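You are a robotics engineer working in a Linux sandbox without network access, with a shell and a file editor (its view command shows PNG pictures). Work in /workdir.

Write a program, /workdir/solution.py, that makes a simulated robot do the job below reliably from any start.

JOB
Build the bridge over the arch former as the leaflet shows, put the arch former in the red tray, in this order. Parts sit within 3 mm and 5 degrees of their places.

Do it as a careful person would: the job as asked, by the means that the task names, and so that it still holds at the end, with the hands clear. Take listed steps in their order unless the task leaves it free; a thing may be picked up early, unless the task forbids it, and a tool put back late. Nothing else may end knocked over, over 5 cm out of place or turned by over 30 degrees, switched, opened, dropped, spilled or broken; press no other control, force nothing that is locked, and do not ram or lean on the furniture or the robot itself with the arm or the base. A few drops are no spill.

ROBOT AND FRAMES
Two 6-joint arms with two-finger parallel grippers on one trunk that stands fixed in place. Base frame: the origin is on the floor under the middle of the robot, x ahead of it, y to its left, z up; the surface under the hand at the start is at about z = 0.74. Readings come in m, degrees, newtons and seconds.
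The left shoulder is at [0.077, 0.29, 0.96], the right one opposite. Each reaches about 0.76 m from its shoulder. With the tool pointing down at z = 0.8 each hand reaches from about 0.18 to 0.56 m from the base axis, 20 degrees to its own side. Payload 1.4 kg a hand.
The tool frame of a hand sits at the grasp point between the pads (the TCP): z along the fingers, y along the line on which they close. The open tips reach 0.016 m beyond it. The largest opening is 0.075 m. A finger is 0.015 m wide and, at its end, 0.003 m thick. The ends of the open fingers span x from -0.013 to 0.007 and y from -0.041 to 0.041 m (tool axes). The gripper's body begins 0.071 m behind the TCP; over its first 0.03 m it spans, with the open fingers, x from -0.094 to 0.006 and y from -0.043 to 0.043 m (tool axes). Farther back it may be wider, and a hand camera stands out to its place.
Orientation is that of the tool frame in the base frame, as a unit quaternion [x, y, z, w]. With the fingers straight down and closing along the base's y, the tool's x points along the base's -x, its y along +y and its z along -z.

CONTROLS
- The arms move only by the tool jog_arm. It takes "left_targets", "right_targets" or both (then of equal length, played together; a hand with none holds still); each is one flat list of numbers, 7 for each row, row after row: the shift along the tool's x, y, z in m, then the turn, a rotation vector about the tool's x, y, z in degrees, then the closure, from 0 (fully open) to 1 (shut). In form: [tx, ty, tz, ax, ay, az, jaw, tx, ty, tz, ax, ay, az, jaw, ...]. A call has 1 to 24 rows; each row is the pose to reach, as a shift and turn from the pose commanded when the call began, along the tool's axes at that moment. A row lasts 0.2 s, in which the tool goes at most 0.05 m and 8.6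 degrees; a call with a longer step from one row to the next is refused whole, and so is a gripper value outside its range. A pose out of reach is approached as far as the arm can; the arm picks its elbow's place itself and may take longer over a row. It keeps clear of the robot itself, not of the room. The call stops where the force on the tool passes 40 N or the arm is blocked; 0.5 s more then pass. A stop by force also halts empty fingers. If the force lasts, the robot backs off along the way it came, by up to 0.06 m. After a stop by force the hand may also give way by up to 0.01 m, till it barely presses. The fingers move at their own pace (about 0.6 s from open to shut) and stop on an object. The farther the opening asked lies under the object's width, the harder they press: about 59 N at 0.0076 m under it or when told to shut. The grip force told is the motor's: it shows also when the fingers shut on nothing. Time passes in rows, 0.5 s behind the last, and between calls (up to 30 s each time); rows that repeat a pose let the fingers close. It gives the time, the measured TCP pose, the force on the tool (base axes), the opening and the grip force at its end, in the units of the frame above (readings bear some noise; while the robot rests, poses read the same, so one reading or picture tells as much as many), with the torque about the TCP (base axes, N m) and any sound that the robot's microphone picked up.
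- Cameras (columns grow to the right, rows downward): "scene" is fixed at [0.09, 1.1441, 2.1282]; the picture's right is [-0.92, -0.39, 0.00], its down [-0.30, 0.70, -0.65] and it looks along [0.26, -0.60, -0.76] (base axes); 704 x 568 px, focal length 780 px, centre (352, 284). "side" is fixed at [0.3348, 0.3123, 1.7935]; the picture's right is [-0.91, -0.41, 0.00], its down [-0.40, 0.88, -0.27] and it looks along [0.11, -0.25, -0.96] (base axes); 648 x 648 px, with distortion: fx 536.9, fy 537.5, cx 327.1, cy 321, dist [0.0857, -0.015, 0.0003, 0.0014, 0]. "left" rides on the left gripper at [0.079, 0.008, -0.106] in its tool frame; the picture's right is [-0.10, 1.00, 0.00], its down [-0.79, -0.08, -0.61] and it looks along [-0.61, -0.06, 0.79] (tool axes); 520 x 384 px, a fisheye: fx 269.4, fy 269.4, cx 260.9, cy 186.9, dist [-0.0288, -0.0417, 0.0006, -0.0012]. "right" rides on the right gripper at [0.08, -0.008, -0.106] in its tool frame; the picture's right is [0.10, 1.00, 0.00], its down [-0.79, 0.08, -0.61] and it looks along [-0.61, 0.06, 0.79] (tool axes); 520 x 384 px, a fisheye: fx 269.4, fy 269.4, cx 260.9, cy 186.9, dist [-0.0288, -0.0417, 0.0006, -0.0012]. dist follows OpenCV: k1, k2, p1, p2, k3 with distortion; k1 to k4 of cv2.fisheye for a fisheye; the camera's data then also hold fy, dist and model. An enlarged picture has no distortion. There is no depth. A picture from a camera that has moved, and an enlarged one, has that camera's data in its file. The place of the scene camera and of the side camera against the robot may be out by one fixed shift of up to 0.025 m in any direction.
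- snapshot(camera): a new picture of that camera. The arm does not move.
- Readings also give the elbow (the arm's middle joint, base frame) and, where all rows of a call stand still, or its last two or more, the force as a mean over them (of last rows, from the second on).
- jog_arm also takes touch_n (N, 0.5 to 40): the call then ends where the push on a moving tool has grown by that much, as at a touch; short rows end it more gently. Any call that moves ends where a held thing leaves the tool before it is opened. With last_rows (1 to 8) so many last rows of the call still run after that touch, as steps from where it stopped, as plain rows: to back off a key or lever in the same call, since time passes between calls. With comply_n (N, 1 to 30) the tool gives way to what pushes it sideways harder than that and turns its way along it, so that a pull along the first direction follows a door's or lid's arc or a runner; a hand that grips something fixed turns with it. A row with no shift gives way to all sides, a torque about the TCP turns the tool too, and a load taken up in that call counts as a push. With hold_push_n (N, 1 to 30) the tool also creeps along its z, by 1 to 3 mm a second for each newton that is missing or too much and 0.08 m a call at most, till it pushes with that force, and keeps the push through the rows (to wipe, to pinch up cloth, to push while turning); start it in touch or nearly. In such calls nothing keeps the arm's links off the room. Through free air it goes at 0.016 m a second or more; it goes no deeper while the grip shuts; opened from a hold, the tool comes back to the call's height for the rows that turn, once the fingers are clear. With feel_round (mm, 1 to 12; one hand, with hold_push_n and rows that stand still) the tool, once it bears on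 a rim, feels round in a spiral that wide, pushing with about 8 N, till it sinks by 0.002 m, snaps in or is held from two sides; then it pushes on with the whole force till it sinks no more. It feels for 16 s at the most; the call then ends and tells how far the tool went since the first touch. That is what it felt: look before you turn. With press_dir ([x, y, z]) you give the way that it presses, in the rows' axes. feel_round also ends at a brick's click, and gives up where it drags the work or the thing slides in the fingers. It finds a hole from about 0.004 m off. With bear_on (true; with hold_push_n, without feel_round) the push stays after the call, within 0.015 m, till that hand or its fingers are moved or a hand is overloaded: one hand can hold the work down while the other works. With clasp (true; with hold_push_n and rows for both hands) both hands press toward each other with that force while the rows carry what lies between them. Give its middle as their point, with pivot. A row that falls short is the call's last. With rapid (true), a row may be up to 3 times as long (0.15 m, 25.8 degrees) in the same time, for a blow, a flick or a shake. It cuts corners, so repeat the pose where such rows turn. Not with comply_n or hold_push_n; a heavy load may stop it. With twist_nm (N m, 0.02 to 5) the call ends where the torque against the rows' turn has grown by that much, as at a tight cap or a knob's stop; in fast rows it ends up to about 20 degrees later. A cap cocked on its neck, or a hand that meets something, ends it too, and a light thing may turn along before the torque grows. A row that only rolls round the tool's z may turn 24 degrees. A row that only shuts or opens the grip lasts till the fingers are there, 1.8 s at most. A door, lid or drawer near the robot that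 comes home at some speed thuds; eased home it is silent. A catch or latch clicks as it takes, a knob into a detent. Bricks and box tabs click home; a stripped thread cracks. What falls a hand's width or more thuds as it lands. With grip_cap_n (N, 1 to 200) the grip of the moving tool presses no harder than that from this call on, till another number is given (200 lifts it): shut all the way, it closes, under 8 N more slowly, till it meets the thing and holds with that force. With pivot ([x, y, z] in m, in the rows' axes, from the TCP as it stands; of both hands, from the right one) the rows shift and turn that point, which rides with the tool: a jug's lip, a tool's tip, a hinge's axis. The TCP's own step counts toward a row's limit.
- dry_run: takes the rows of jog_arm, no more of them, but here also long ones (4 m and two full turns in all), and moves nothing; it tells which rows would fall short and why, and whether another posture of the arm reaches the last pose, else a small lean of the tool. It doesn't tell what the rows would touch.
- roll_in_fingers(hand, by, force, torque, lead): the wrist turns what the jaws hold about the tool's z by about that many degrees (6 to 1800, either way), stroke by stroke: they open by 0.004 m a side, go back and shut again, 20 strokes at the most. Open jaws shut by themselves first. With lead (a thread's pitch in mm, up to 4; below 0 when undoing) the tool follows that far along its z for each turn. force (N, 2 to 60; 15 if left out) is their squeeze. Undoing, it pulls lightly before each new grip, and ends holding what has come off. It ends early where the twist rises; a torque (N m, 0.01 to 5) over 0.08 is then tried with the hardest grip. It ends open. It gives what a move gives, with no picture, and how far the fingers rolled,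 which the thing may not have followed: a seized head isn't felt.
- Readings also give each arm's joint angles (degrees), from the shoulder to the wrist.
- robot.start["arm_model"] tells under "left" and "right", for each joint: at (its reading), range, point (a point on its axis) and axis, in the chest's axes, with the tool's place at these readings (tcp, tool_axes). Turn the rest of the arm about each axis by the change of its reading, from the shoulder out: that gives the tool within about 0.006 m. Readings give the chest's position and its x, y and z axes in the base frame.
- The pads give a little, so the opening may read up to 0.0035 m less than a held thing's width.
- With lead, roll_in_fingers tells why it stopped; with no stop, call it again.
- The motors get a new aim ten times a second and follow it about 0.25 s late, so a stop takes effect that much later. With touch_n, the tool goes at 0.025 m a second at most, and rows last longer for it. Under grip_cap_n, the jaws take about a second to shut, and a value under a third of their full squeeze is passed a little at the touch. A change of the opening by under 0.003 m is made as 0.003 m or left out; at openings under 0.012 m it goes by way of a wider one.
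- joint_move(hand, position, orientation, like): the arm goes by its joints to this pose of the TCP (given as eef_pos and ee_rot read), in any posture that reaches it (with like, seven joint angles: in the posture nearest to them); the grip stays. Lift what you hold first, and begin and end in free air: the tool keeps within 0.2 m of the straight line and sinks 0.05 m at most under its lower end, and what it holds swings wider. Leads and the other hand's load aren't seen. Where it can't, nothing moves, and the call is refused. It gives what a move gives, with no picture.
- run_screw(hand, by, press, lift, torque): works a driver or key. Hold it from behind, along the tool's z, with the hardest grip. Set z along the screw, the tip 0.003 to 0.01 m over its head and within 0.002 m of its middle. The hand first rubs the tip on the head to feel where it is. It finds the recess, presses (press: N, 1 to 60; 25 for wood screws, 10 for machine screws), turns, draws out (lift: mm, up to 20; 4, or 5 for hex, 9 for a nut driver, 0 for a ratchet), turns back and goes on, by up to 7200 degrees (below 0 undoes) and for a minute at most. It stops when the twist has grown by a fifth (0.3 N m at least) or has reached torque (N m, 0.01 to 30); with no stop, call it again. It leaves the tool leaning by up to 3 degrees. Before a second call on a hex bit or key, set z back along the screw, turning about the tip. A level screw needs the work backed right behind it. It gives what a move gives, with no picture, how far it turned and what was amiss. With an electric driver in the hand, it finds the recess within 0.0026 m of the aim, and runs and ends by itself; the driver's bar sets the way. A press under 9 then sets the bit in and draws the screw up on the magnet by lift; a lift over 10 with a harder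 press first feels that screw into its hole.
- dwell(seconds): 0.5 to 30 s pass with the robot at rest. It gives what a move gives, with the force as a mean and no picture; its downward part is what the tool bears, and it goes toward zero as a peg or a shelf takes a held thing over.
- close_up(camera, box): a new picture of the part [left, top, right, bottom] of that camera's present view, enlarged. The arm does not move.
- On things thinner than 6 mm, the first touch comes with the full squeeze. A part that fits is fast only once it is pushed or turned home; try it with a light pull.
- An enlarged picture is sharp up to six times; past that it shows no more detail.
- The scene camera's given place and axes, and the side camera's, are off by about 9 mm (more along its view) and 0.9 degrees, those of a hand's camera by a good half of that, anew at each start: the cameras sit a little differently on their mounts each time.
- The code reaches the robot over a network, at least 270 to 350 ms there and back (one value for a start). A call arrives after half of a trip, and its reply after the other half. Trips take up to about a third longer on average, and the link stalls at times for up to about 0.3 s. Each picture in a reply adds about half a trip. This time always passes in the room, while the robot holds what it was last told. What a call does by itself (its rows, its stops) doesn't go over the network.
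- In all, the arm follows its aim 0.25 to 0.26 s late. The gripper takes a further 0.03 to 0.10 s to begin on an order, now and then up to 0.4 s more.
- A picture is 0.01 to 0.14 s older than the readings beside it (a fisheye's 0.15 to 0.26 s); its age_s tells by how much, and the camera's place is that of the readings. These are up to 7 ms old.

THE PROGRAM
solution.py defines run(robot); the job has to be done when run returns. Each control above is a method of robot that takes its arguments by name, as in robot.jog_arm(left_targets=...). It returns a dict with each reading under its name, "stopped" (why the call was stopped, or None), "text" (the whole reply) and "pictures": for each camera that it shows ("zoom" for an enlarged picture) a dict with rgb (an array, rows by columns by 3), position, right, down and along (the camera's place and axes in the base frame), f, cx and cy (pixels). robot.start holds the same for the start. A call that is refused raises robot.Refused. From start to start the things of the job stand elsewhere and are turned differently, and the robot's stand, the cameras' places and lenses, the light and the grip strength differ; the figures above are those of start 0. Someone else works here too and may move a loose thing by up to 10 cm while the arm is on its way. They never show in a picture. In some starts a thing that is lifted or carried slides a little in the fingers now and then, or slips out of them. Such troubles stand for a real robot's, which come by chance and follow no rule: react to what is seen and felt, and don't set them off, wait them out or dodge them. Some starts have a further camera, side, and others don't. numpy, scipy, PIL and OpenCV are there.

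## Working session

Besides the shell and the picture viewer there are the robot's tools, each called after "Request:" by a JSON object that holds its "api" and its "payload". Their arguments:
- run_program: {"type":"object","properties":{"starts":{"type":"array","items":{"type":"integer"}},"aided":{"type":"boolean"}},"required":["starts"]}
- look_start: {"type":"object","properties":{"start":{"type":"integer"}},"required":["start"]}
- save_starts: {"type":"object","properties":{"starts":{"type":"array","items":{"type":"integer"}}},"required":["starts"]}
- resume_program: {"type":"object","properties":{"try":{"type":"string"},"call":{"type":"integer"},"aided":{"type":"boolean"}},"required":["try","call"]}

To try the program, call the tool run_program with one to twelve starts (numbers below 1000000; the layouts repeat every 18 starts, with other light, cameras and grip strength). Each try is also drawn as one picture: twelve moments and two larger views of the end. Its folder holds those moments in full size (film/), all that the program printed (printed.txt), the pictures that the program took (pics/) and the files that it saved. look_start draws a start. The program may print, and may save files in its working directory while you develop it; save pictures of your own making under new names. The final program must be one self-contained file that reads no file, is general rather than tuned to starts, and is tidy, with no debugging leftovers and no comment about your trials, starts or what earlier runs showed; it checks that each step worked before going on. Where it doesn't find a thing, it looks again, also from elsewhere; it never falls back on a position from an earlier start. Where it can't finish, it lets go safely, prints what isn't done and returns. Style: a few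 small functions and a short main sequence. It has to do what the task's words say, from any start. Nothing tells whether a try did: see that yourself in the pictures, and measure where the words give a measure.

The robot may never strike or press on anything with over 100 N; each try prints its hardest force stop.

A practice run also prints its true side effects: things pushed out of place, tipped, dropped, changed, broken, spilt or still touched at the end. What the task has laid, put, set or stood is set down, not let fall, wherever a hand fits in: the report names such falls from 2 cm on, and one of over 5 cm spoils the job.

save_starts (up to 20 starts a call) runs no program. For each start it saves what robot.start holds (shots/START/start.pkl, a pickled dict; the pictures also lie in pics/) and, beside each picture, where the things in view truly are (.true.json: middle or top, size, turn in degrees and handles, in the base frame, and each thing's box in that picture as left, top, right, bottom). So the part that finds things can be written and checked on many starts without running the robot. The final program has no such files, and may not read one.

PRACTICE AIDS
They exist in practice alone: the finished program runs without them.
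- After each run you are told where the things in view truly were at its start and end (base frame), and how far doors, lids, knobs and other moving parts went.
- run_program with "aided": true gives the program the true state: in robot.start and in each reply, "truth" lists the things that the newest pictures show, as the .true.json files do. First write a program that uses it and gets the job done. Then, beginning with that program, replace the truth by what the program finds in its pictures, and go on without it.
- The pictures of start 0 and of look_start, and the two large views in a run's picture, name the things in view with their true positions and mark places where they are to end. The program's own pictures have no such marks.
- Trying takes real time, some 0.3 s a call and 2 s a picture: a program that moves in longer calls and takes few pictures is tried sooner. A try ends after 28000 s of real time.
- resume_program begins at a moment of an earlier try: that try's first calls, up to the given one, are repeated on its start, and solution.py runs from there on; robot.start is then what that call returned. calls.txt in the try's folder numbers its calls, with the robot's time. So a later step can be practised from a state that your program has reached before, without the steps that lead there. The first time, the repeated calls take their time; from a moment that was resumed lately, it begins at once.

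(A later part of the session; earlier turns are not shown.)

```bash
cd /workdir; ls; ls src runs; wc -l src/*
```

```text
__pycache__
col1.py
dev0.py
e1.py
e2.py
e3.py
exp.py
fing1.py
fing2.py
fits.py
k3.py
kcal.pkl
kcal.py
kcal2.py
kin0.py
lay.py
lg.sh
lib.py
meas1.py
meas2.py
meas3.py
meas4.py
mont.py
pics
q1.py
q2.py
q3.py
runs
seeded_run.py
sheet.py
shots
solution.py
src
start0
survey_collect.py
t1.py
t2.py
t3.py
t4.py
t5.py
v0.py
v1.py
vis0.py
runs:
001_start0
003_start0
004_start0
005_start0
005_start1
005_start5
005_start9
006_start0
006_start18
006_start36
006_start54
007_start0
008_start0
008_start18
008_start36
008_start54
009_start0
010_start0
010_start1
011_start0
011_start1
011_start10
011_start19
012_start12
012_start2
012_start3
012_start5
012_start7
012_start9
013_start1
013_start9
014_start9
015_start1
015_start9
016_start1
017_start1
018_start1
018_start9
019_start2
019_start7

src:
a_geom.py
b_shapes.py
c_vision.py
d_arm.py
f_plan.py
g_cell.py
h_hands.py
i_find.py
j_job.py
  134 src/a_geom.py
   93 src/b_shapes.py
  118 src/c_vision.py
  233 src/d_arm.py
  175 src/f_plan.py
   61 src/g_cell.py
  111 src/h_hands.py
  174 src/i_find.py
  176 src/j_job.py
 1275 total
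```

```bash
cd /workdir; cat src/a_geom.py src/b_shapes.py
```

```text
import functools
import itertools

import cv2
import numpy as np
from scipy import ndimage
from scipy.spatial import ConvexHull
from scipy.spatial.transform import Rotation

MM = 0.001
DEG = np.pi / 180
X, Y, Z = np.eye(3)
TABLE_Z, PLATE_Z = 0.74, 0.756


class Trouble(Exception):
    """A step did not work out; the text says what was seen or felt."""


# ---------------------------------------------------------------- poses: 4 x 4 matrices, single or stacked

def pose(p=(0, 0, 0), rotation=np.eye(3)):
    T = np.zeros(np.broadcast_shapes(np.shape(p)[:-1], np.shape(rotation)[:-2]) + (4, 4))
    T[..., :3, :3], T[..., :3, 3], T[..., 3, 3] = rotation, p, 1
    return T


def shift(x=0.0, y=0.0, z=0.0):
    """A shift given in mm."""
    return pose(np.stack(np.broadcast_arrays(x, y, z), -1) * MM)


def turn(axis, degrees):
    a = np.asarray(degrees, float)[..., None, None] * DEG
    K = np.array([[0, -axis[2], axis[1]], [axis[2], 0, -axis[0]], [-axis[1], axis[0], 0]])
    return pose(rotation=np.eye(3) + np.sin(a) * K + (1 - np.cos(a)) * (K @ K))


def inv(T):
    R = np.swapaxes(T[..., :3, :3], -1, -2)
    return pose(-(R @ T[..., :3, 3:])[..., 0], R)


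def apply(T, points):
    return np.asarray(points) @ np.swapaxes(T[..., :3, :3], -1, -2) + (T[:3, 3] if T.ndim == 2 else T[:, None, :3, 3])


def moved(T, step):
    """T shifted by step[:3] (mm) and turned about its own origin by step[3:] (degrees), in the outer frame's axes."""
    step = np.asarray(step, float)
    spin = Rotation.from_rotvec(step[..., 3:] * DEG).as_matrix() if step.shape[-1] > 3 else np.eye(3)
    return pose(T[..., :3, 3] + step[..., :3] * MM, spin @ T[..., :3, :3])


def between(A, B):
    """The step that takes A to B."""
    spin = Rotation.from_matrix(B[..., :3, :3] @ np.swapaxes(A[..., :3, :3], -1, -2))
    return np.concatenate([(B[..., :3, 3] - A[..., :3, 3]) / MM, spin.as_rotvec() / DEG], -1)


def apart(A, B):
    """Distance in mm and angle in degrees between two poses."""
    step = between(A, B)
    return np.linalg.norm(step[..., :3], axis=-1), np.linalg.norm(step[..., 3:], axis=-1)


def unit(v):
    return v / np.maximum(np.linalg.norm(v, axis=-1, keepdims=True), 1e-12)


# ---------------------------------------------------------------- bodies made of convex solids

def box(x, y, z):
    return np.array(list(itertools.product(x, y, z)), float)


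def prism(length, outline):
    """An outline in (y, z), drawn out along x."""
    return np.array([(x, y, z) for x in (-length / 2, length / 2) for y, z in outline], float)


def lathe(outline, x=0.0, y=0.0, sides=16):
    """An outline in (radius, z), turned about an upright axis."""
    angles = np.arange(sides) * 2 * np.pi / sides
    return np.array([(x + r * np.cos(a), y + r * np.sin(a), z) for r, z in outline for a in angles])


class Body:
    """Convex solids as their corners and face planes; the counts tell how many belong to each solid."""

    def __init__(self, corners, planes, corner_counts, plane_counts):
        self.corners, self.planes = corners, planes
        self.corner_counts, self.plane_counts = list(corner_counts), list(plane_counts)
        self.first_corner = np.cumsum([0] + self.corner_counts[:-1])
        self.first_plane = np.cumsum([0] + self.plane_counts[:-1])

    @staticmethod
    def of(*solids):
        """From corner lists in mm."""
        planes = [np.unique(ConvexHull(solid * MM).equations.round(7), axis=0) for solid in solids]
        return Body(np.vstack(solids) * MM, np.vstack(planes), map(len, solids), map(len, planes))

    @staticmethod
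    def joined(bodies):
        return Body(np.vstack([b.corners for b in bodies]), np.vstack([b.planes for b in bodies]),
                    sum((b.corner_counts for b in bodies), []), sum((b.plane_counts for b in bodies), []))

    def at(self, T):
        return Body(apply(T, self.corners), self.planes @ inv(T), self.corner_counts, self.plane_counts)

    def solids(self):
        return np.split(self.corners, self.first_corner[1:])

    def heights(self, points):
        return points @ self.planes[:, :3].T + self.planes[:, 3]

    def gaps(self, other):
        """Clearance in mm from each of the other's solids, along the best face normal; below zero where they overlap."""
        def beyond(a, b):
            lowest = np.minimum.reduceat(a.heights(b.corners), b.first_corner, axis=0)
            return np.maximum.reduceat(lowest, a.first_plane, axis=1)
        return np.maximum(beyond(self, other), beyond(other, self).T).min(1) / MM

    def gap(self, other):
        return self.gaps(other).min()

    def hides(self, points, eye):
        """Which of the points cannot be seen from the eye."""
        a, b = self.heights(points) + 0.15 * MM, self.heights(eye) + 0.15 * MM
        with np.errstate(divide="ignore", invalid="ignore"):
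            t = a / (a - b)
        enter = np.maximum.reduceat(np.where(a > b, t, 0), self.first_plane, axis=1).clip(0)
        leave = np.minimum.reduceat(np.where(a < b, t, 1), self.first_plane, axis=1).clip(None, 1)
        return (enter < leave).any(1)


class Shape:
    """A thing's solids as (colour, corners in mm), with their edges and with the lines that show on them."""

    def __init__(self, solids, lines=(), bevel=0.0):
        self.solids, self.lines = [(colour, corners * MM) for colour, corners in solids], lines
        self.body = Body.of(*(corners for _, corners in solids))
        self.bevel, self.middle = bevel * MM, (self.solids[0][1].min(0) + self.solids[0][1].max(0)) / 2
        edges = [(a * MM, b * MM, 0 * Z, 0 * Z, colour) for colour, (a, b) in lines]
        for colour, corners in self.solids:
            hull = ConvexHull(corners)
            normal = hull.equations[:, :3]
            for face, side in itertools.product(range(len(normal)), range(3)):
                other = hull.neighbors[face, side]
                if other > face and normal[face] @ normal[other] < 0.9995:
                    edges.append((*corners[np.delete(hull.simplices[face], side)], normal[face], normal[other], colour))
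        self.start, self.end, self.left, self.right, self.colour = map(np.array, zip(*edges))
        self.smooth = (self.left * self.right).sum(1) > 0.9


# ---------------------------------------------------------------- the kit, in mm: x across the bridge, y along it, z up

def peg(x, y, z, height):
    return "tan", lathe([(3, z), (3, z + height - 3), (1.5, z + height)], x, y)


def loop(colour, points):
    points = np.array(points, float)
    return [(colour, pair) for pair in zip(points, np.roll(points, 1, axis=0))]


def rectangle(x, y, z):
    return box(x, y, [z])[[0, 1, 3, 2]]


FACETS = np.linspace(-62.7, 62.7, 8) * DEG
WEDGE = prism(44, [(-11.37, 0), (11.37, 0), (15.68, 26.38), (-15.68, 26.38)])
SHAPES = {
    "plate": Shape([("green", box((-95, 45), (-150, 150), (-16, 0))), ("tan", box((21.5, 28.3), (-40, 40), (0, 5)))],
                   [line for s in (1, -1) for line in loop("green", rectangle((-22.45, 22.45), (66.2 * s, 132.55 * s), 0))]
                   + [("green", box((-95, 43), [64 * s], [0])) for s in (1, -1)]),
    "former": Shape([("orange", prism(40, [(-65.7, 0), (65.7, 0), *zip(74 * np.sin(FACETS), 74 * np.cos(FACETS) - 12.6)])),
                     ("orange", box((-85, -20), (-11, 11), (1, 25)))]),
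    "abutment": Shape([("grey", prism(44, [(-32.7, 0), (32.7, 0), (32.7, 39.2), (-9.2, 39.2), (-32.7, 27.3)])),
                       peg(11, 17.85, 39.2, 8.3), peg(-11, 17.85, 39.2, 8.3)]),
    "stone": Shape([("tan", WEDGE)]),
    "keystone": Shape([("red", WEDGE)]),
    "pier": Shape([("tan", box((-22, 22), (-12.9, 12.9), (0, 55.6))), peg(0, 0, 55.6, 9)]),
    "deck": Shape([("grey", box((-25, 25), (-140, 140), (0, 8))), peg(0, 0, 8, 10)]
                  + [("tan", box((21 * s, 25 * s), (-140, 140), (8, 16))) for s in (1, -1)],
                  [line for s in (1, -1) for line in loop("grey", lathe([(3.9, 8)], 0, 117 * s, 12))]),
    "lamp": Shape([("bottle", lathe([(8.7, 0), (8.7, 11.7), (2.5, 16.2)])), ("bottle", lathe([(2.5, 16.2), (2.5, 44)])),
                   ("", lathe([(6.8, 44), (6.8, 55), (0.8, 61)]))]),
    "tray": Shape([("red", box((-95, 95), (-80, 80), (0, 4)))]
                  + [("red", box((-95, 95), (76 * s, 80 * s), (0, 25))) for s in (1, -1)]
                  + [("red", box((91 * s, 95 * s), (-80, 80), (0, 25))) for s in (1, -1)]),
}
TABLE = Body.of(box((100, 1300), (-1000, 1000), (640, TABLE_Z / MM)))
LEAFLET = Body.of(box((180, 400), (-230, 230), (-16, 300)))


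# ---------------------------------------------------------------- the hand, in the tool frame

def finger_solids(side, width):
    def section(z, back, thickness):
        inner = width / 2 - 0.14 + (16 - z) * 0.034
        return box((back, 6), (side * inner, side * (inner + thickness)), [z])
    sections = [section(16, -6.8, 3.2), section(-8, -26.6, 5.5), section(-28, -43.1, 13.7),
                np.vstack([section(-48, -90, 21), section(-66, -92, 23)])]
    return [np.vstack(pair) for pair in zip(sections, sections[1:])]


FINGERS = {side: Body.of(*finger_solids(side, 0)) for side in (1, -1)}
PALM = Body.of(box((-94, 8), (-50, 50), (-87, -56)), box((-94, -14), (-30, 30), (-102, -87)),
               box((-74, -14), (-30, 30), (-198, -102)))
CAMERA = Body.of(box((-14, 80), (-14, 14), (-124, -106)),
                 apply(turn(Y, -37.6), box((-15, 15), (-24, 24), (-15, 15))) + [86.5, 0, -115.5])
WRIST = Body.of(box((-35, 97), (-35, 35), (-32, 110)))


def fingers(widths):
    return [FINGERS[side].at(shift(y=side * width / 2)) for side in (1, -1) for width in np.ravel(widths)]


def finger_outline(width):
    """The lines that bound the fingers in the hand camera's picture."""
    lines = []
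    for side in (1, -1):
        tip, middle = finger_solids(side, width)[:2]
        path = [middle[7], tip[7], tip[3], tip[2], tip[0], middle[4]]
        lines += [("", pair) for pair in zip(path, path[1:])]
    return Shape([("", box((-94, -74), (-15, 15), (-102, -87)))], lines)
```

```bash
cd /workdir; cat src/c_vision.py
```

```text
# ---------------------------------------------------------------- pictures

class View:
    """A pinhole picture, taken from the camera pose T."""

    def __init__(self, picture, T):
        self.image = picture["rgb"].astype(np.float32)
        self.f, self.centre, self.T = picture["f"], np.array([picture["cx"], picture["cy"]]), T
        self.size = np.array(self.image.shape[1::-1])

    def project(self, points):
        """Pixels and depths."""
        c = apply(inv(self.T), points)
        depth = np.maximum(c[..., 2:], MM)
        return c[..., :2] / depth * self.f + self.centre, depth[..., 0]


def edge_points(shape, T, view, blockers, spacing=5):
    """Points along the visible edges of a shape: their pixels, the pixels' normals, and how a step of T moves them."""
    eye = view.T[:3, 3]
    sight = apply(inv(T), eye) - shape.start
    left, right = (sight * shape.left).sum(1) >= 0, (sight * shape.right).sum(1) >= 0
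    edges = np.flatnonzero(np.where(shape.smooth, left ^ right, left | right))
    span = shape.end - shape.start
    reach = np.maximum(np.linalg.norm(sight - span / 2, axis=1), 0.08)
    count = np.maximum(np.linalg.norm(span, axis=1) / reach * view.f / spacing, 1).astype(int)[edges]
    edge = np.repeat(edges, count)
    local = shape.start[edge] + span[edge] * np.concatenate([(np.arange(n) + 0.5) / n for n in count])[:, None]
    points = apply(T, local)
    pixels, depth = view.project(points)
    keep = np.flatnonzero((pixels > 4).all(1) & (pixels < view.size - 5).all(1) & (depth > 0.03))
    keep = keep[~Body.joined([shape.body.at(T), *blockers]).hides(points[keep], eye)]
    edge, points, pixels, depth = edge[keep], points[keep], pixels[keep], depth[keep]

    across = unit(np.cross(span[edge] @ T[:3, :3].T, points - eye))
    faces = (shape.left[edge] + shape.right[edge]) @ T[:3, :3].T
    across *= np.where((across * faces).sum(1) < 0, -1, 1)[:, None]
    flat = across @ view.T[:3, :2]
    gain = view.f / depth / np.maximum(np.linalg.norm(flat, axis=1), 0.1)
    outline = (left ^ right)[edge]
    rounding = shape.bevel * ((across * faces).sum(1) / (1 + (shape.left * shape.right).sum(1)[edge]) - 1) * outline
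    normals = unit(flat)
    pixels = pixels - normals * (rounding * gain)[:, None]
    slopes = np.hstack([across * MM, np.cross(points - T[:3, 3], across) * DEG]) * gain[:, None]
    return pixels, normals, slopes, edge, outline


def edge_strengths(view, pixels, normals, reach):
    """How clearly an edge shows at each whole-pixel offset along the normals."""
    offsets = np.arange(-reach - 2, reach + 3)
    tangents = normals[:, ::-1] * [1, -1]
    grid = (pixels[:, None, None] + normals[:, None, None] * offsets[:, None, None]
            + tangents[:, None, None] * np.linspace(-3, 3, 5)[:, None]).astype(np.float32)
    profile = cv2.remap(view.image, grid.reshape(len(pixels), -1, 2), None, cv2.INTER_LINEAR, borderMode=cv2.BORDER_REPLICATE)
    profile = profile.reshape(len(pixels), len(offsets), 5, 3).mean(2)
    return np.linalg.norm(ndimage.gaussian_filter1d(profile, 1.1, axis=1, order=1), axis=2)[:, 2:-2]


def crests(strength):
    """Weights from 0 to 1 at the maxima of the edge strengths, and the maxima's exact offsets."""
    a, b, c = strength[:, :-2], strength[:, 1:-1], strength[:, 2:]
    offsets = np.arange(b.shape[1]) - b.shape[1] // 2 + np.clip(0.5 * (a - c) / np.minimum(a - 2 * b + c, -1e-6), -1, 1)
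    return ((b >= a) & (b > c)) * b * b / (b * b + 9), offsets


class Fit:
    """Where a shape's edges lie best on those of a picture, starting from a guess that is good to `spread` (mm, degrees)."""

    def __init__(self, shape, guess, view, spread, blockers=()):
        self.shape, self.guess, self.view, self.blockers = shape, guess, view, blockers
        self.spread = np.resize(np.repeat(spread, 3) if len(spread) == 2 else spread, 6).astype(float)
        self.T, self.score, self.information, self.count = guess, 0.0, np.zeros((6, 6)), 0
        for reach, trials in ((None, 40), (8, 8), (4, 1), (4, 1)):
            if not self.improve(reach, trials):
                break

    def improve(self, reach, trials):
        pixels, normals, slopes, edge, outline = edge_points(self.shape, self.T, self.view, self.blockers)
        self.count = len(pixels)
        if self.count < 15:
            self.score = 0.0
            return False
        play = np.sqrt(((slopes * self.spread) ** 2).sum(1)).mean()
        reach = reach or int(np.clip(2.5 * play, 6, 60))
        weights, offsets = crests(edge_strengths(self.view, pixels, normals, reach))
        best = np.argsort(-weights, axis=1)[:, :max(2, reach // 4)]
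        weights, offsets = np.take_along_axis(weights, best, 1), np.take_along_axis(offsets, best, 1)
        prior, drift = np.diag(self.spread ** -2), between(self.guess, self.T)

        def support(steps, blur):
            misses = offsets - (steps @ slopes.T)[..., None]
            near = weights / (1 + (misses / blur) ** 2) ** 2
            return near, 0.5 * near.max(-1).sum(-1) - 0.5 * (((steps + drift) / self.spread) ** 2).sum(-1)

        steps = np.random.default_rng(0).normal(size=(10 * trials, 6)) * self.spread * min(1, 0.4 * reach / play)
        steps[0] = 0
        if trials > 1:
            steps = steps[np.r_[0, np.argsort(-support(steps, reach / 4)[1])[:trials // 3]]]
        steps = steps[:trials]
        for blur in np.geomspace(reach / 3, 1.2, 7):
            near = support(steps, blur)[0]
            share = near.max(-1) / blur ** 2
            goal = (near ** 2 * offsets).sum(-1) / np.maximum((near ** 2).sum(-1), 1e-12)
            information = np.einsum("tn,ni,nj->tij", share, slopes, slopes, optimize=True)
            steps = np.linalg.solve(information + prior, ((share * goal) @ slopes - prior @ drift)[..., None])[..., 0]
        near, merit = support(steps, 1.5)
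        winner = merit.argmax()
        self.T, self.information = moved(self.T, steps[winner]), information[winner]
        self.score = float(near[winner].max(-1).mean())
        return True


def best_fit(shape, guess, view, spread, blockers=(), widenings=(1, 2.5, 5)):
    """Tries ever wider spreads; a wider one has to fit clearly better."""
    fits = [Fit(shape, guess, view, np.multiply(spread, factor), blockers) for factor in widenings]
    return fits[np.argmax([fit.score - 0.03 * rank for rank, fit in enumerate(fits)])]
```

```bash
cd /workdir; cat src/d_arm.py
```

```text
# ---------------------------------------------------------------- the arms

LIMITS = np.array([[-100, 64], [-88, 118], [31, 175], [-88, 88], [2, 178], [-118, 118]])
UPPER_ARM, FOREARM, FOREARM_BEND = 264, np.hypot(245, 60), np.degrees(np.arctan2(60, 245))
DOWN = turn(Y, 180)              # fingers down, camera towards the robot
HAND = DOWN @ shift(44, 0, 166.3)
AHEAD = np.array([0.0, 30, 97, 53, 90, 0])
OPEN = 75.0


def frames(side, q):
    """The six joints' frames and the tool's, for joint angles in degrees."""
    q = np.moveaxis(q, -1, 0)
    links = [shift(60, 300 * side, 960) @ turn(Z, -side * q[0]), shift(20) @ turn(Y, q[1]),
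             shift(z=UPPER_ARM) @ turn(Y, q[2] - 90), shift(245, 0, 60) @ turn(Y, q[3] - 90),
             shift(z=-74) @ turn(X, side * (q[4] - 90)), turn(Z, side * q[5]), HAND]
    return list(itertools.accumulate(links, np.matmul))


def joint_angles(side, T):
    """The joint angles for tool poses, and how many mm these stay short of full stretch."""
    T = T @ inv(HAND)
    x, y, z = np.moveaxis(T[..., :3, 3] / MM - [60, 300 * side, 960], -1, 0)
    heading = np.arctan2(y, x) / DEG
    M = turn(Z, -heading) @ T
    pitch, roll, spin = np.arctan2(M[..., 0, 2], M[..., 2, 2]), np.arcsin(-M[..., 1, 2].clip(-1, 1)), np.arctan2(M[..., 1, 0], M[..., 1, 1])
    out, up = np.hypot(x, y) - 20 + 74 * np.sin(pitch), z + 74 * np.cos(pitch)
    stretch = np.hypot(out, up)
    bend = np.arccos(((stretch ** 2 - UPPER_ARM ** 2 - FOREARM ** 2) / (2 * UPPER_ARM * FOREARM)).clip(-1, 1))
    shoulder = (np.arctan2(out, up) - np.arctan2(FOREARM * np.sin(bend), UPPER_ARM + FOREARM * np.cos(bend))) / DEG
    elbow = bend / DEG + FOREARM_BEND
    q = np.stack([-side * heading, shoulder, elbow, pitch / DEG + 180 - shoulder - elbow,
                  side * roll / DEG + 90, side * spin / DEG], -1)
    return q, UPPER_ARM + FOREARM - stretch


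def levers(side, q):
    """The joints' places and axes, and the tool's place."""
    F = np.stack(frames(side, q), -3)
    axes = F[..., :6, :3, :3] @ np.array([-side * Z, Y, Y, Y, side * X, side * Z])[..., None]
    return F[..., :6, :3, 3], axes[..., 0], F[..., 6:, :3, 3]


def weight_torques(side, q):
    """Roughly what the arm's own weight puts on each joint, in N m."""
    at, axes, tool = levers(side, q)
    centres = np.concatenate([(at[..., 1:3, :] + at[..., 2:4, :]) / 2, at[..., 4:5, :], 0.6 * at[..., 4:5, :] + 0.4 * tool], -2)
    weights = np.array([12, 10, 8, 7]) * (np.arange(6)[:, None] <= [1, 2, 3, 5])
    return (np.cross(Z, weights @ centres - weights.sum(1)[:, None] * at) * axes).sum(-1)


def joint_step(side, q, step):
    """The change of the joint angles that, to first order, shifts the tool by a step in mm."""
    at, axes, tool = levers(side, q)
    J = np.concatenate([np.cross(axes, tool - at), axes], -1)
    return np.linalg.solve(J @ np.swapaxes(J, -1, -2) + 1e-4 * np.eye(6), J[..., :3] @ step[..., None] * MM)[..., 0] / DEG


def picture_pose(picture):
    u, _, v = np.linalg.svd(np.array([picture["right"], picture["down"], picture["along"]]).T)
    return pose(picture["position"], u @ v)


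class Arm:
    """One arm. It learns how far its tool and camera truly lie from the readings, and is steered in true poses."""

    # The errors: shift of the base (mm), joint offsets (degrees), joint sag (degrees per N m), step of the camera on its mount.
    BASE, OFFSET, SAG, MOUNT = slice(0, 3), slice(3, 9), slice(9, 15), slice(15, 21)
    USUAL = np.r_[[0] * 9, 0, 0.05, 0.1, 0.5, 0.5, 0, [0] * 6]
    DOUBT = np.array([40, 40, 2, 1.5, 1.5, 1.5, 4, 4, 4, 0.01, 0.1, 0.15, 0.3, 0.4, 0.1, 6, 6, 6, 0.7, 0.7, 0.7])
    DRIFT = np.r_[[0.3] * 3, [0.03] * 6, [0] * 12]

    def __init__(self, robot, name):
        self.robot, self.name, self.side = robot, name, 1 if name == "left" else -1
        self.errors, self.covariance = self.USUAL.copy(), np.diag(self.DOUBT ** 2)
        self.lens = robot.start["pictures"][name]
        self.take(robot.dwell(seconds=0.5))
        self.aim, self.opening = self.read, OPEN
        self.part, self.held = None, None            # what it holds, and that part's pose in the tool frame
        self.given_mount = inv(self.read) @ picture_pose(robot.snapshot(camera=name)["pictures"][name])

    def take(self, reply):
        self.read = pose(reply[self.name + "_eef_pos"], Rotation.from_quat(reply[self.name + "_ee_rot"]).as_matrix())
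        self.width, self.force = reply[self.name + "_grip_width"] / MM, np.array(reply[self.name + "_force"])

    def bent(self, q, errors):
        return q + errors[..., self.OFFSET] + errors[..., self.SAG] * weight_torques(self.side, q)

    def trim(self, errors):
        """The shift in mm by which the joints make up for their offsets, so that the fingertips read true straight ahead."""
        return between(frames(self.side, self.bent(AHEAD, errors))[-1], frames(self.side, AHEAD)[-1])[..., :3]

    def true_pose(self, read, errors):
        q = joint_angles(self.side, read)[0]
        true = self.bent(q, errors)
        true += joint_step(self.side, true, self.trim(errors))
        return moved(read @ inv(frames(self.side, q)[-1]) @ frames(self.side, true)[-1], errors[..., self.BASE])

    @property
    def tool(self):
        return self.true_pose(self.read, self.errors)

    @property
    def mount(self):
        return moved(self.given_mount, self.errors[self.MOUNT])

    def stretch(self, T):
        """For true poses: the joint readings but for the sag, the true joint angles, and the mm left to the end of reach.

        Near full stretch the elbow cannot make up the trim, and the force reading runs wild.
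        """
        true, true_short = joint_angles(self.side, moved(T, -self.errors[self.BASE]))
        q, short = joint_angles(self.side, moved(T, -self.errors[self.BASE] - self.trim(self.errors)))
        outward = short - true_short
        least = np.maximum(6, abs(outward) / 2 + 1)
        spare = true_short - (2 * least - outward) ** 2 / (4 * least)
        true_short = true_short - np.minimum(spare, 0)
        short = (true_short + outward + np.sqrt(np.maximum(true_short * (true_short + 2 * outward), 0))) / 2
        elbow = FOREARM_BEND + 2 * np.arccos(1 - short / (UPPER_ARM + FOREARM)) / DEG
        q[..., 1:4] += (elbow - q[..., 2])[..., None] * [-0.49, 1, -0.51]
        return q - self.errors[self.OFFSET], true, spare

    def room(self, T):
        """How many degrees or mm the true poses T leave to the joints' limits and to the end of reach."""
        *q, spare = self.stretch(T)
        inside = np.minimum(np.array(q) - LIMITS[:, 0] + [0, 0, 99, 0, 0, 0], LIMITS[:, 1] - np.array(q))
        return np.minimum(spare, inside.min((0, -1)) - 1)

    def joints(self, T):
        """The joint readings that put the tool truly at T, or as near as they can."""
        aim = T
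        for _ in range(3):
            q = self.stretch(aim)[0]
            q = np.clip(q - self.errors[self.SAG] * weight_torques(self.side, q), *LIMITS.T)
            aim = moved(aim, between(self.true_pose(frames(self.side, q)[-1], self.errors), T)[..., :3].clip(-4, 4))
        return q

    def learn(self, predict, fit):
        """Kalman update of the errors from a fit; predict tells for given errors where its shape should have shown."""
        noise = np.linalg.inv(fit.information + np.eye(6) * 1e-4) + np.diag([0.2, 0.2, 0.2, 0.05, 0.05, 0.05]) ** 2
        errors, self.covariance = self.errors, self.covariance + np.diag(self.DRIFT ** 2)
        for _ in range(3):
            steps = between(fit.T, predict(errors + np.vstack([np.zeros(21), np.eye(21) * 0.01])))
            H = (steps[1:] - steps[0]).T / 0.01
            play = H[:, self.OFFSET] * 0.1
            gain = self.covariance @ H.T @ np.linalg.inv(H @ self.covariance @ H.T + noise + play @ play.T)
            errors = self.errors + gain @ (H @ (errors - self.errors) - steps[0])
        self.errors, self.covariance = errors, self.covariance - gain @ H @ self.covariance

    def learn_landmark(self, T, fit):
        read = self.read
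        self.learn(lambda e: fit.view.T @ inv(self.true_pose(read, e) @ moved(self.given_mount, e[:, self.MOUNT])) @ T, fit)

    def learn_mount(self, fit):
        self.learn(lambda e: fit.view.T @ inv(moved(self.given_mount, e[:, self.MOUNT])), fit)

    def body(self, T, width, load=()):
        """The hand at the pose T, with what it carries (bodies in the tool frame)."""
        pitch = frames(self.side, joint_angles(self.side, T)[0])[3] @ shift(z=-74)
        return Body.joined([Body.joined([*fingers(width), PALM, CAMERA, *load]).at(T), WRIST.at(pitch)])

    def trunk_room(self, T):
        """How many mm the hand's camera and its body stay beyond the zone round the trunk that the robot keeps free."""
        ahead = apply(T, np.array([[120, 0, -140], [-20, 0, -60]]) * MM)[..., 0] / MM - self.errors[0] - self.trim(self.errors)[0]
        return (ahead - [135, 240]).min(-1)

    def blockers(self):
        return [body.at(self.tool) for body in fingers(self.width) + [PALM]]

    def look(self, points, border=12):
        """An enlarged picture of the points."""
        lens = self.lens
        K = np.array([[lens["f"], 0, lens["cx"]], [0, lens["fy"], lens["cy"]], [0, 0, 1]])
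        seen = apply(inv(self.tool @ self.mount), points)
        seen[:, 2] = np.maximum(seen[:, 2], MM)
        pixels = cv2.fisheye.projectPoints(seen[None], np.zeros(3), np.zeros(3), K, np.array(lens["dist"]))[0][0]
        frame = np.array([lens["cx"], lens["cy"]]) + np.array([[-180], [180]])
        low, high = np.clip([pixels.min(0) - border, pixels.max(0) + border], *frame)
        half = max((high - low).max() / 2, 45)
        middle = np.clip((low + high) / 2, frame[0] + half, frame[1] - half)
        part = np.r_[middle - half, middle + half].round().astype(int).tolist()
        for _ in range(4):       # a picture lags behind its readings, so it only counts once the arm is at rest
            picture = self.robot.close_up(camera=self.name, box=part)["pictures"]["zoom"]
            before, self.read = self.read, picture_pose(picture) @ inv(self.given_mount)
            if max(apart(before, self.read) * np.array([1, 3])) < 0.5:
                break
            trace("restless", between(before, self.read))
        return View(picture, self.tool @ self.mount)

    def play(self, poses, openings, touching=False, **options):
        """Sends poses (as read) and openings (mm) as rows; gives the reason if the robot stopped.

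        Rows count from the commanded pose, which the robot does not tell: `aim` tracks it, and in free air the readings correct it.
        """
        openings = np.broadcast_to(openings, len(poses))
        for first in range(0, len(poses), 24):
            part = slice(first, first + 24)
            steps = between(np.eye(4), inv(self.aim) @ poses[part]) * [MM, MM, MM, 1, 1, 1]
            rows = np.column_stack([steps, np.clip(1 - openings[part] / OPEN, 0, 1)])
            reply = self.robot.jog_arm(**{self.name + "_targets": rows.ravel().tolist()}, **options)
            self.take(reply)
            self.aim, self.opening = poses[part][-1], openings[part][-1]
            if reply["stopped"] or "out of reach" in reply["text"]:
                self.aim = self.read
                return reply["stopped"] or "out of reach"
        lag = between(self.aim, self.read)
        if not touching:
            if max(abs(lag * [1, 1, 1, 3, 3, 3])) > 2:
                trace("LAG", lag, len(poses), joint_angles(self.side, self.aim)[0].round())
            self.aim = moved(self.aim, lag / 2)

    def follow(self, waypoints, pace=44.0, **options):
        """Goes by the joints through the waypoints (joint angles), at most `pace` mm a row, and eases in and out."""
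        path = [joint_angles(self.side, self.aim)[0], *waypoints]
        fine = np.vstack([path[0]] + [np.linspace(a, b, 41)[1:] for a, b in zip(path, path[1:])])
        T = frames(self.side, fine)[-1]
        distance, angle = apart(T[:-1], T[1:])
        rows = np.max([distance / pace, angle / min(7.5, pace / 2), abs(np.diff(fine, axis=0)).max(1) / min(8, pace)], 0)
        way = np.r_[0, np.cumsum(rows + 1e-6)]
        speed = np.minimum(np.arange(1, way[-1] + 4.5), np.arange(1, way[-1] + 4.5)[::-1] * 0.75 - 0.75).clip(0, 3)
        marks = np.cumsum(speed) / speed.sum() * way[-1]
        q = np.column_stack([np.interp(marks, way, joint) for joint in fine.T])
        return self.play(frames(self.side, q)[-1], self.opening, **options)

    def move(self, T, pace=10.0, **options):
        """Goes straight to the true pose T."""
        here = self.true_pose(self.aim, self.errors)
        return self.follow(self.joints(moved(here, np.outer(np.arange(1, 7) / 6, between(here, T)))), pace, **options)

    def grip(self, opening, rows=1, **options):
        return self.play(np.repeat(self.aim[None], rows, 0), np.linspace(self.opening, opening, rows + 1)[1:], **options)
```

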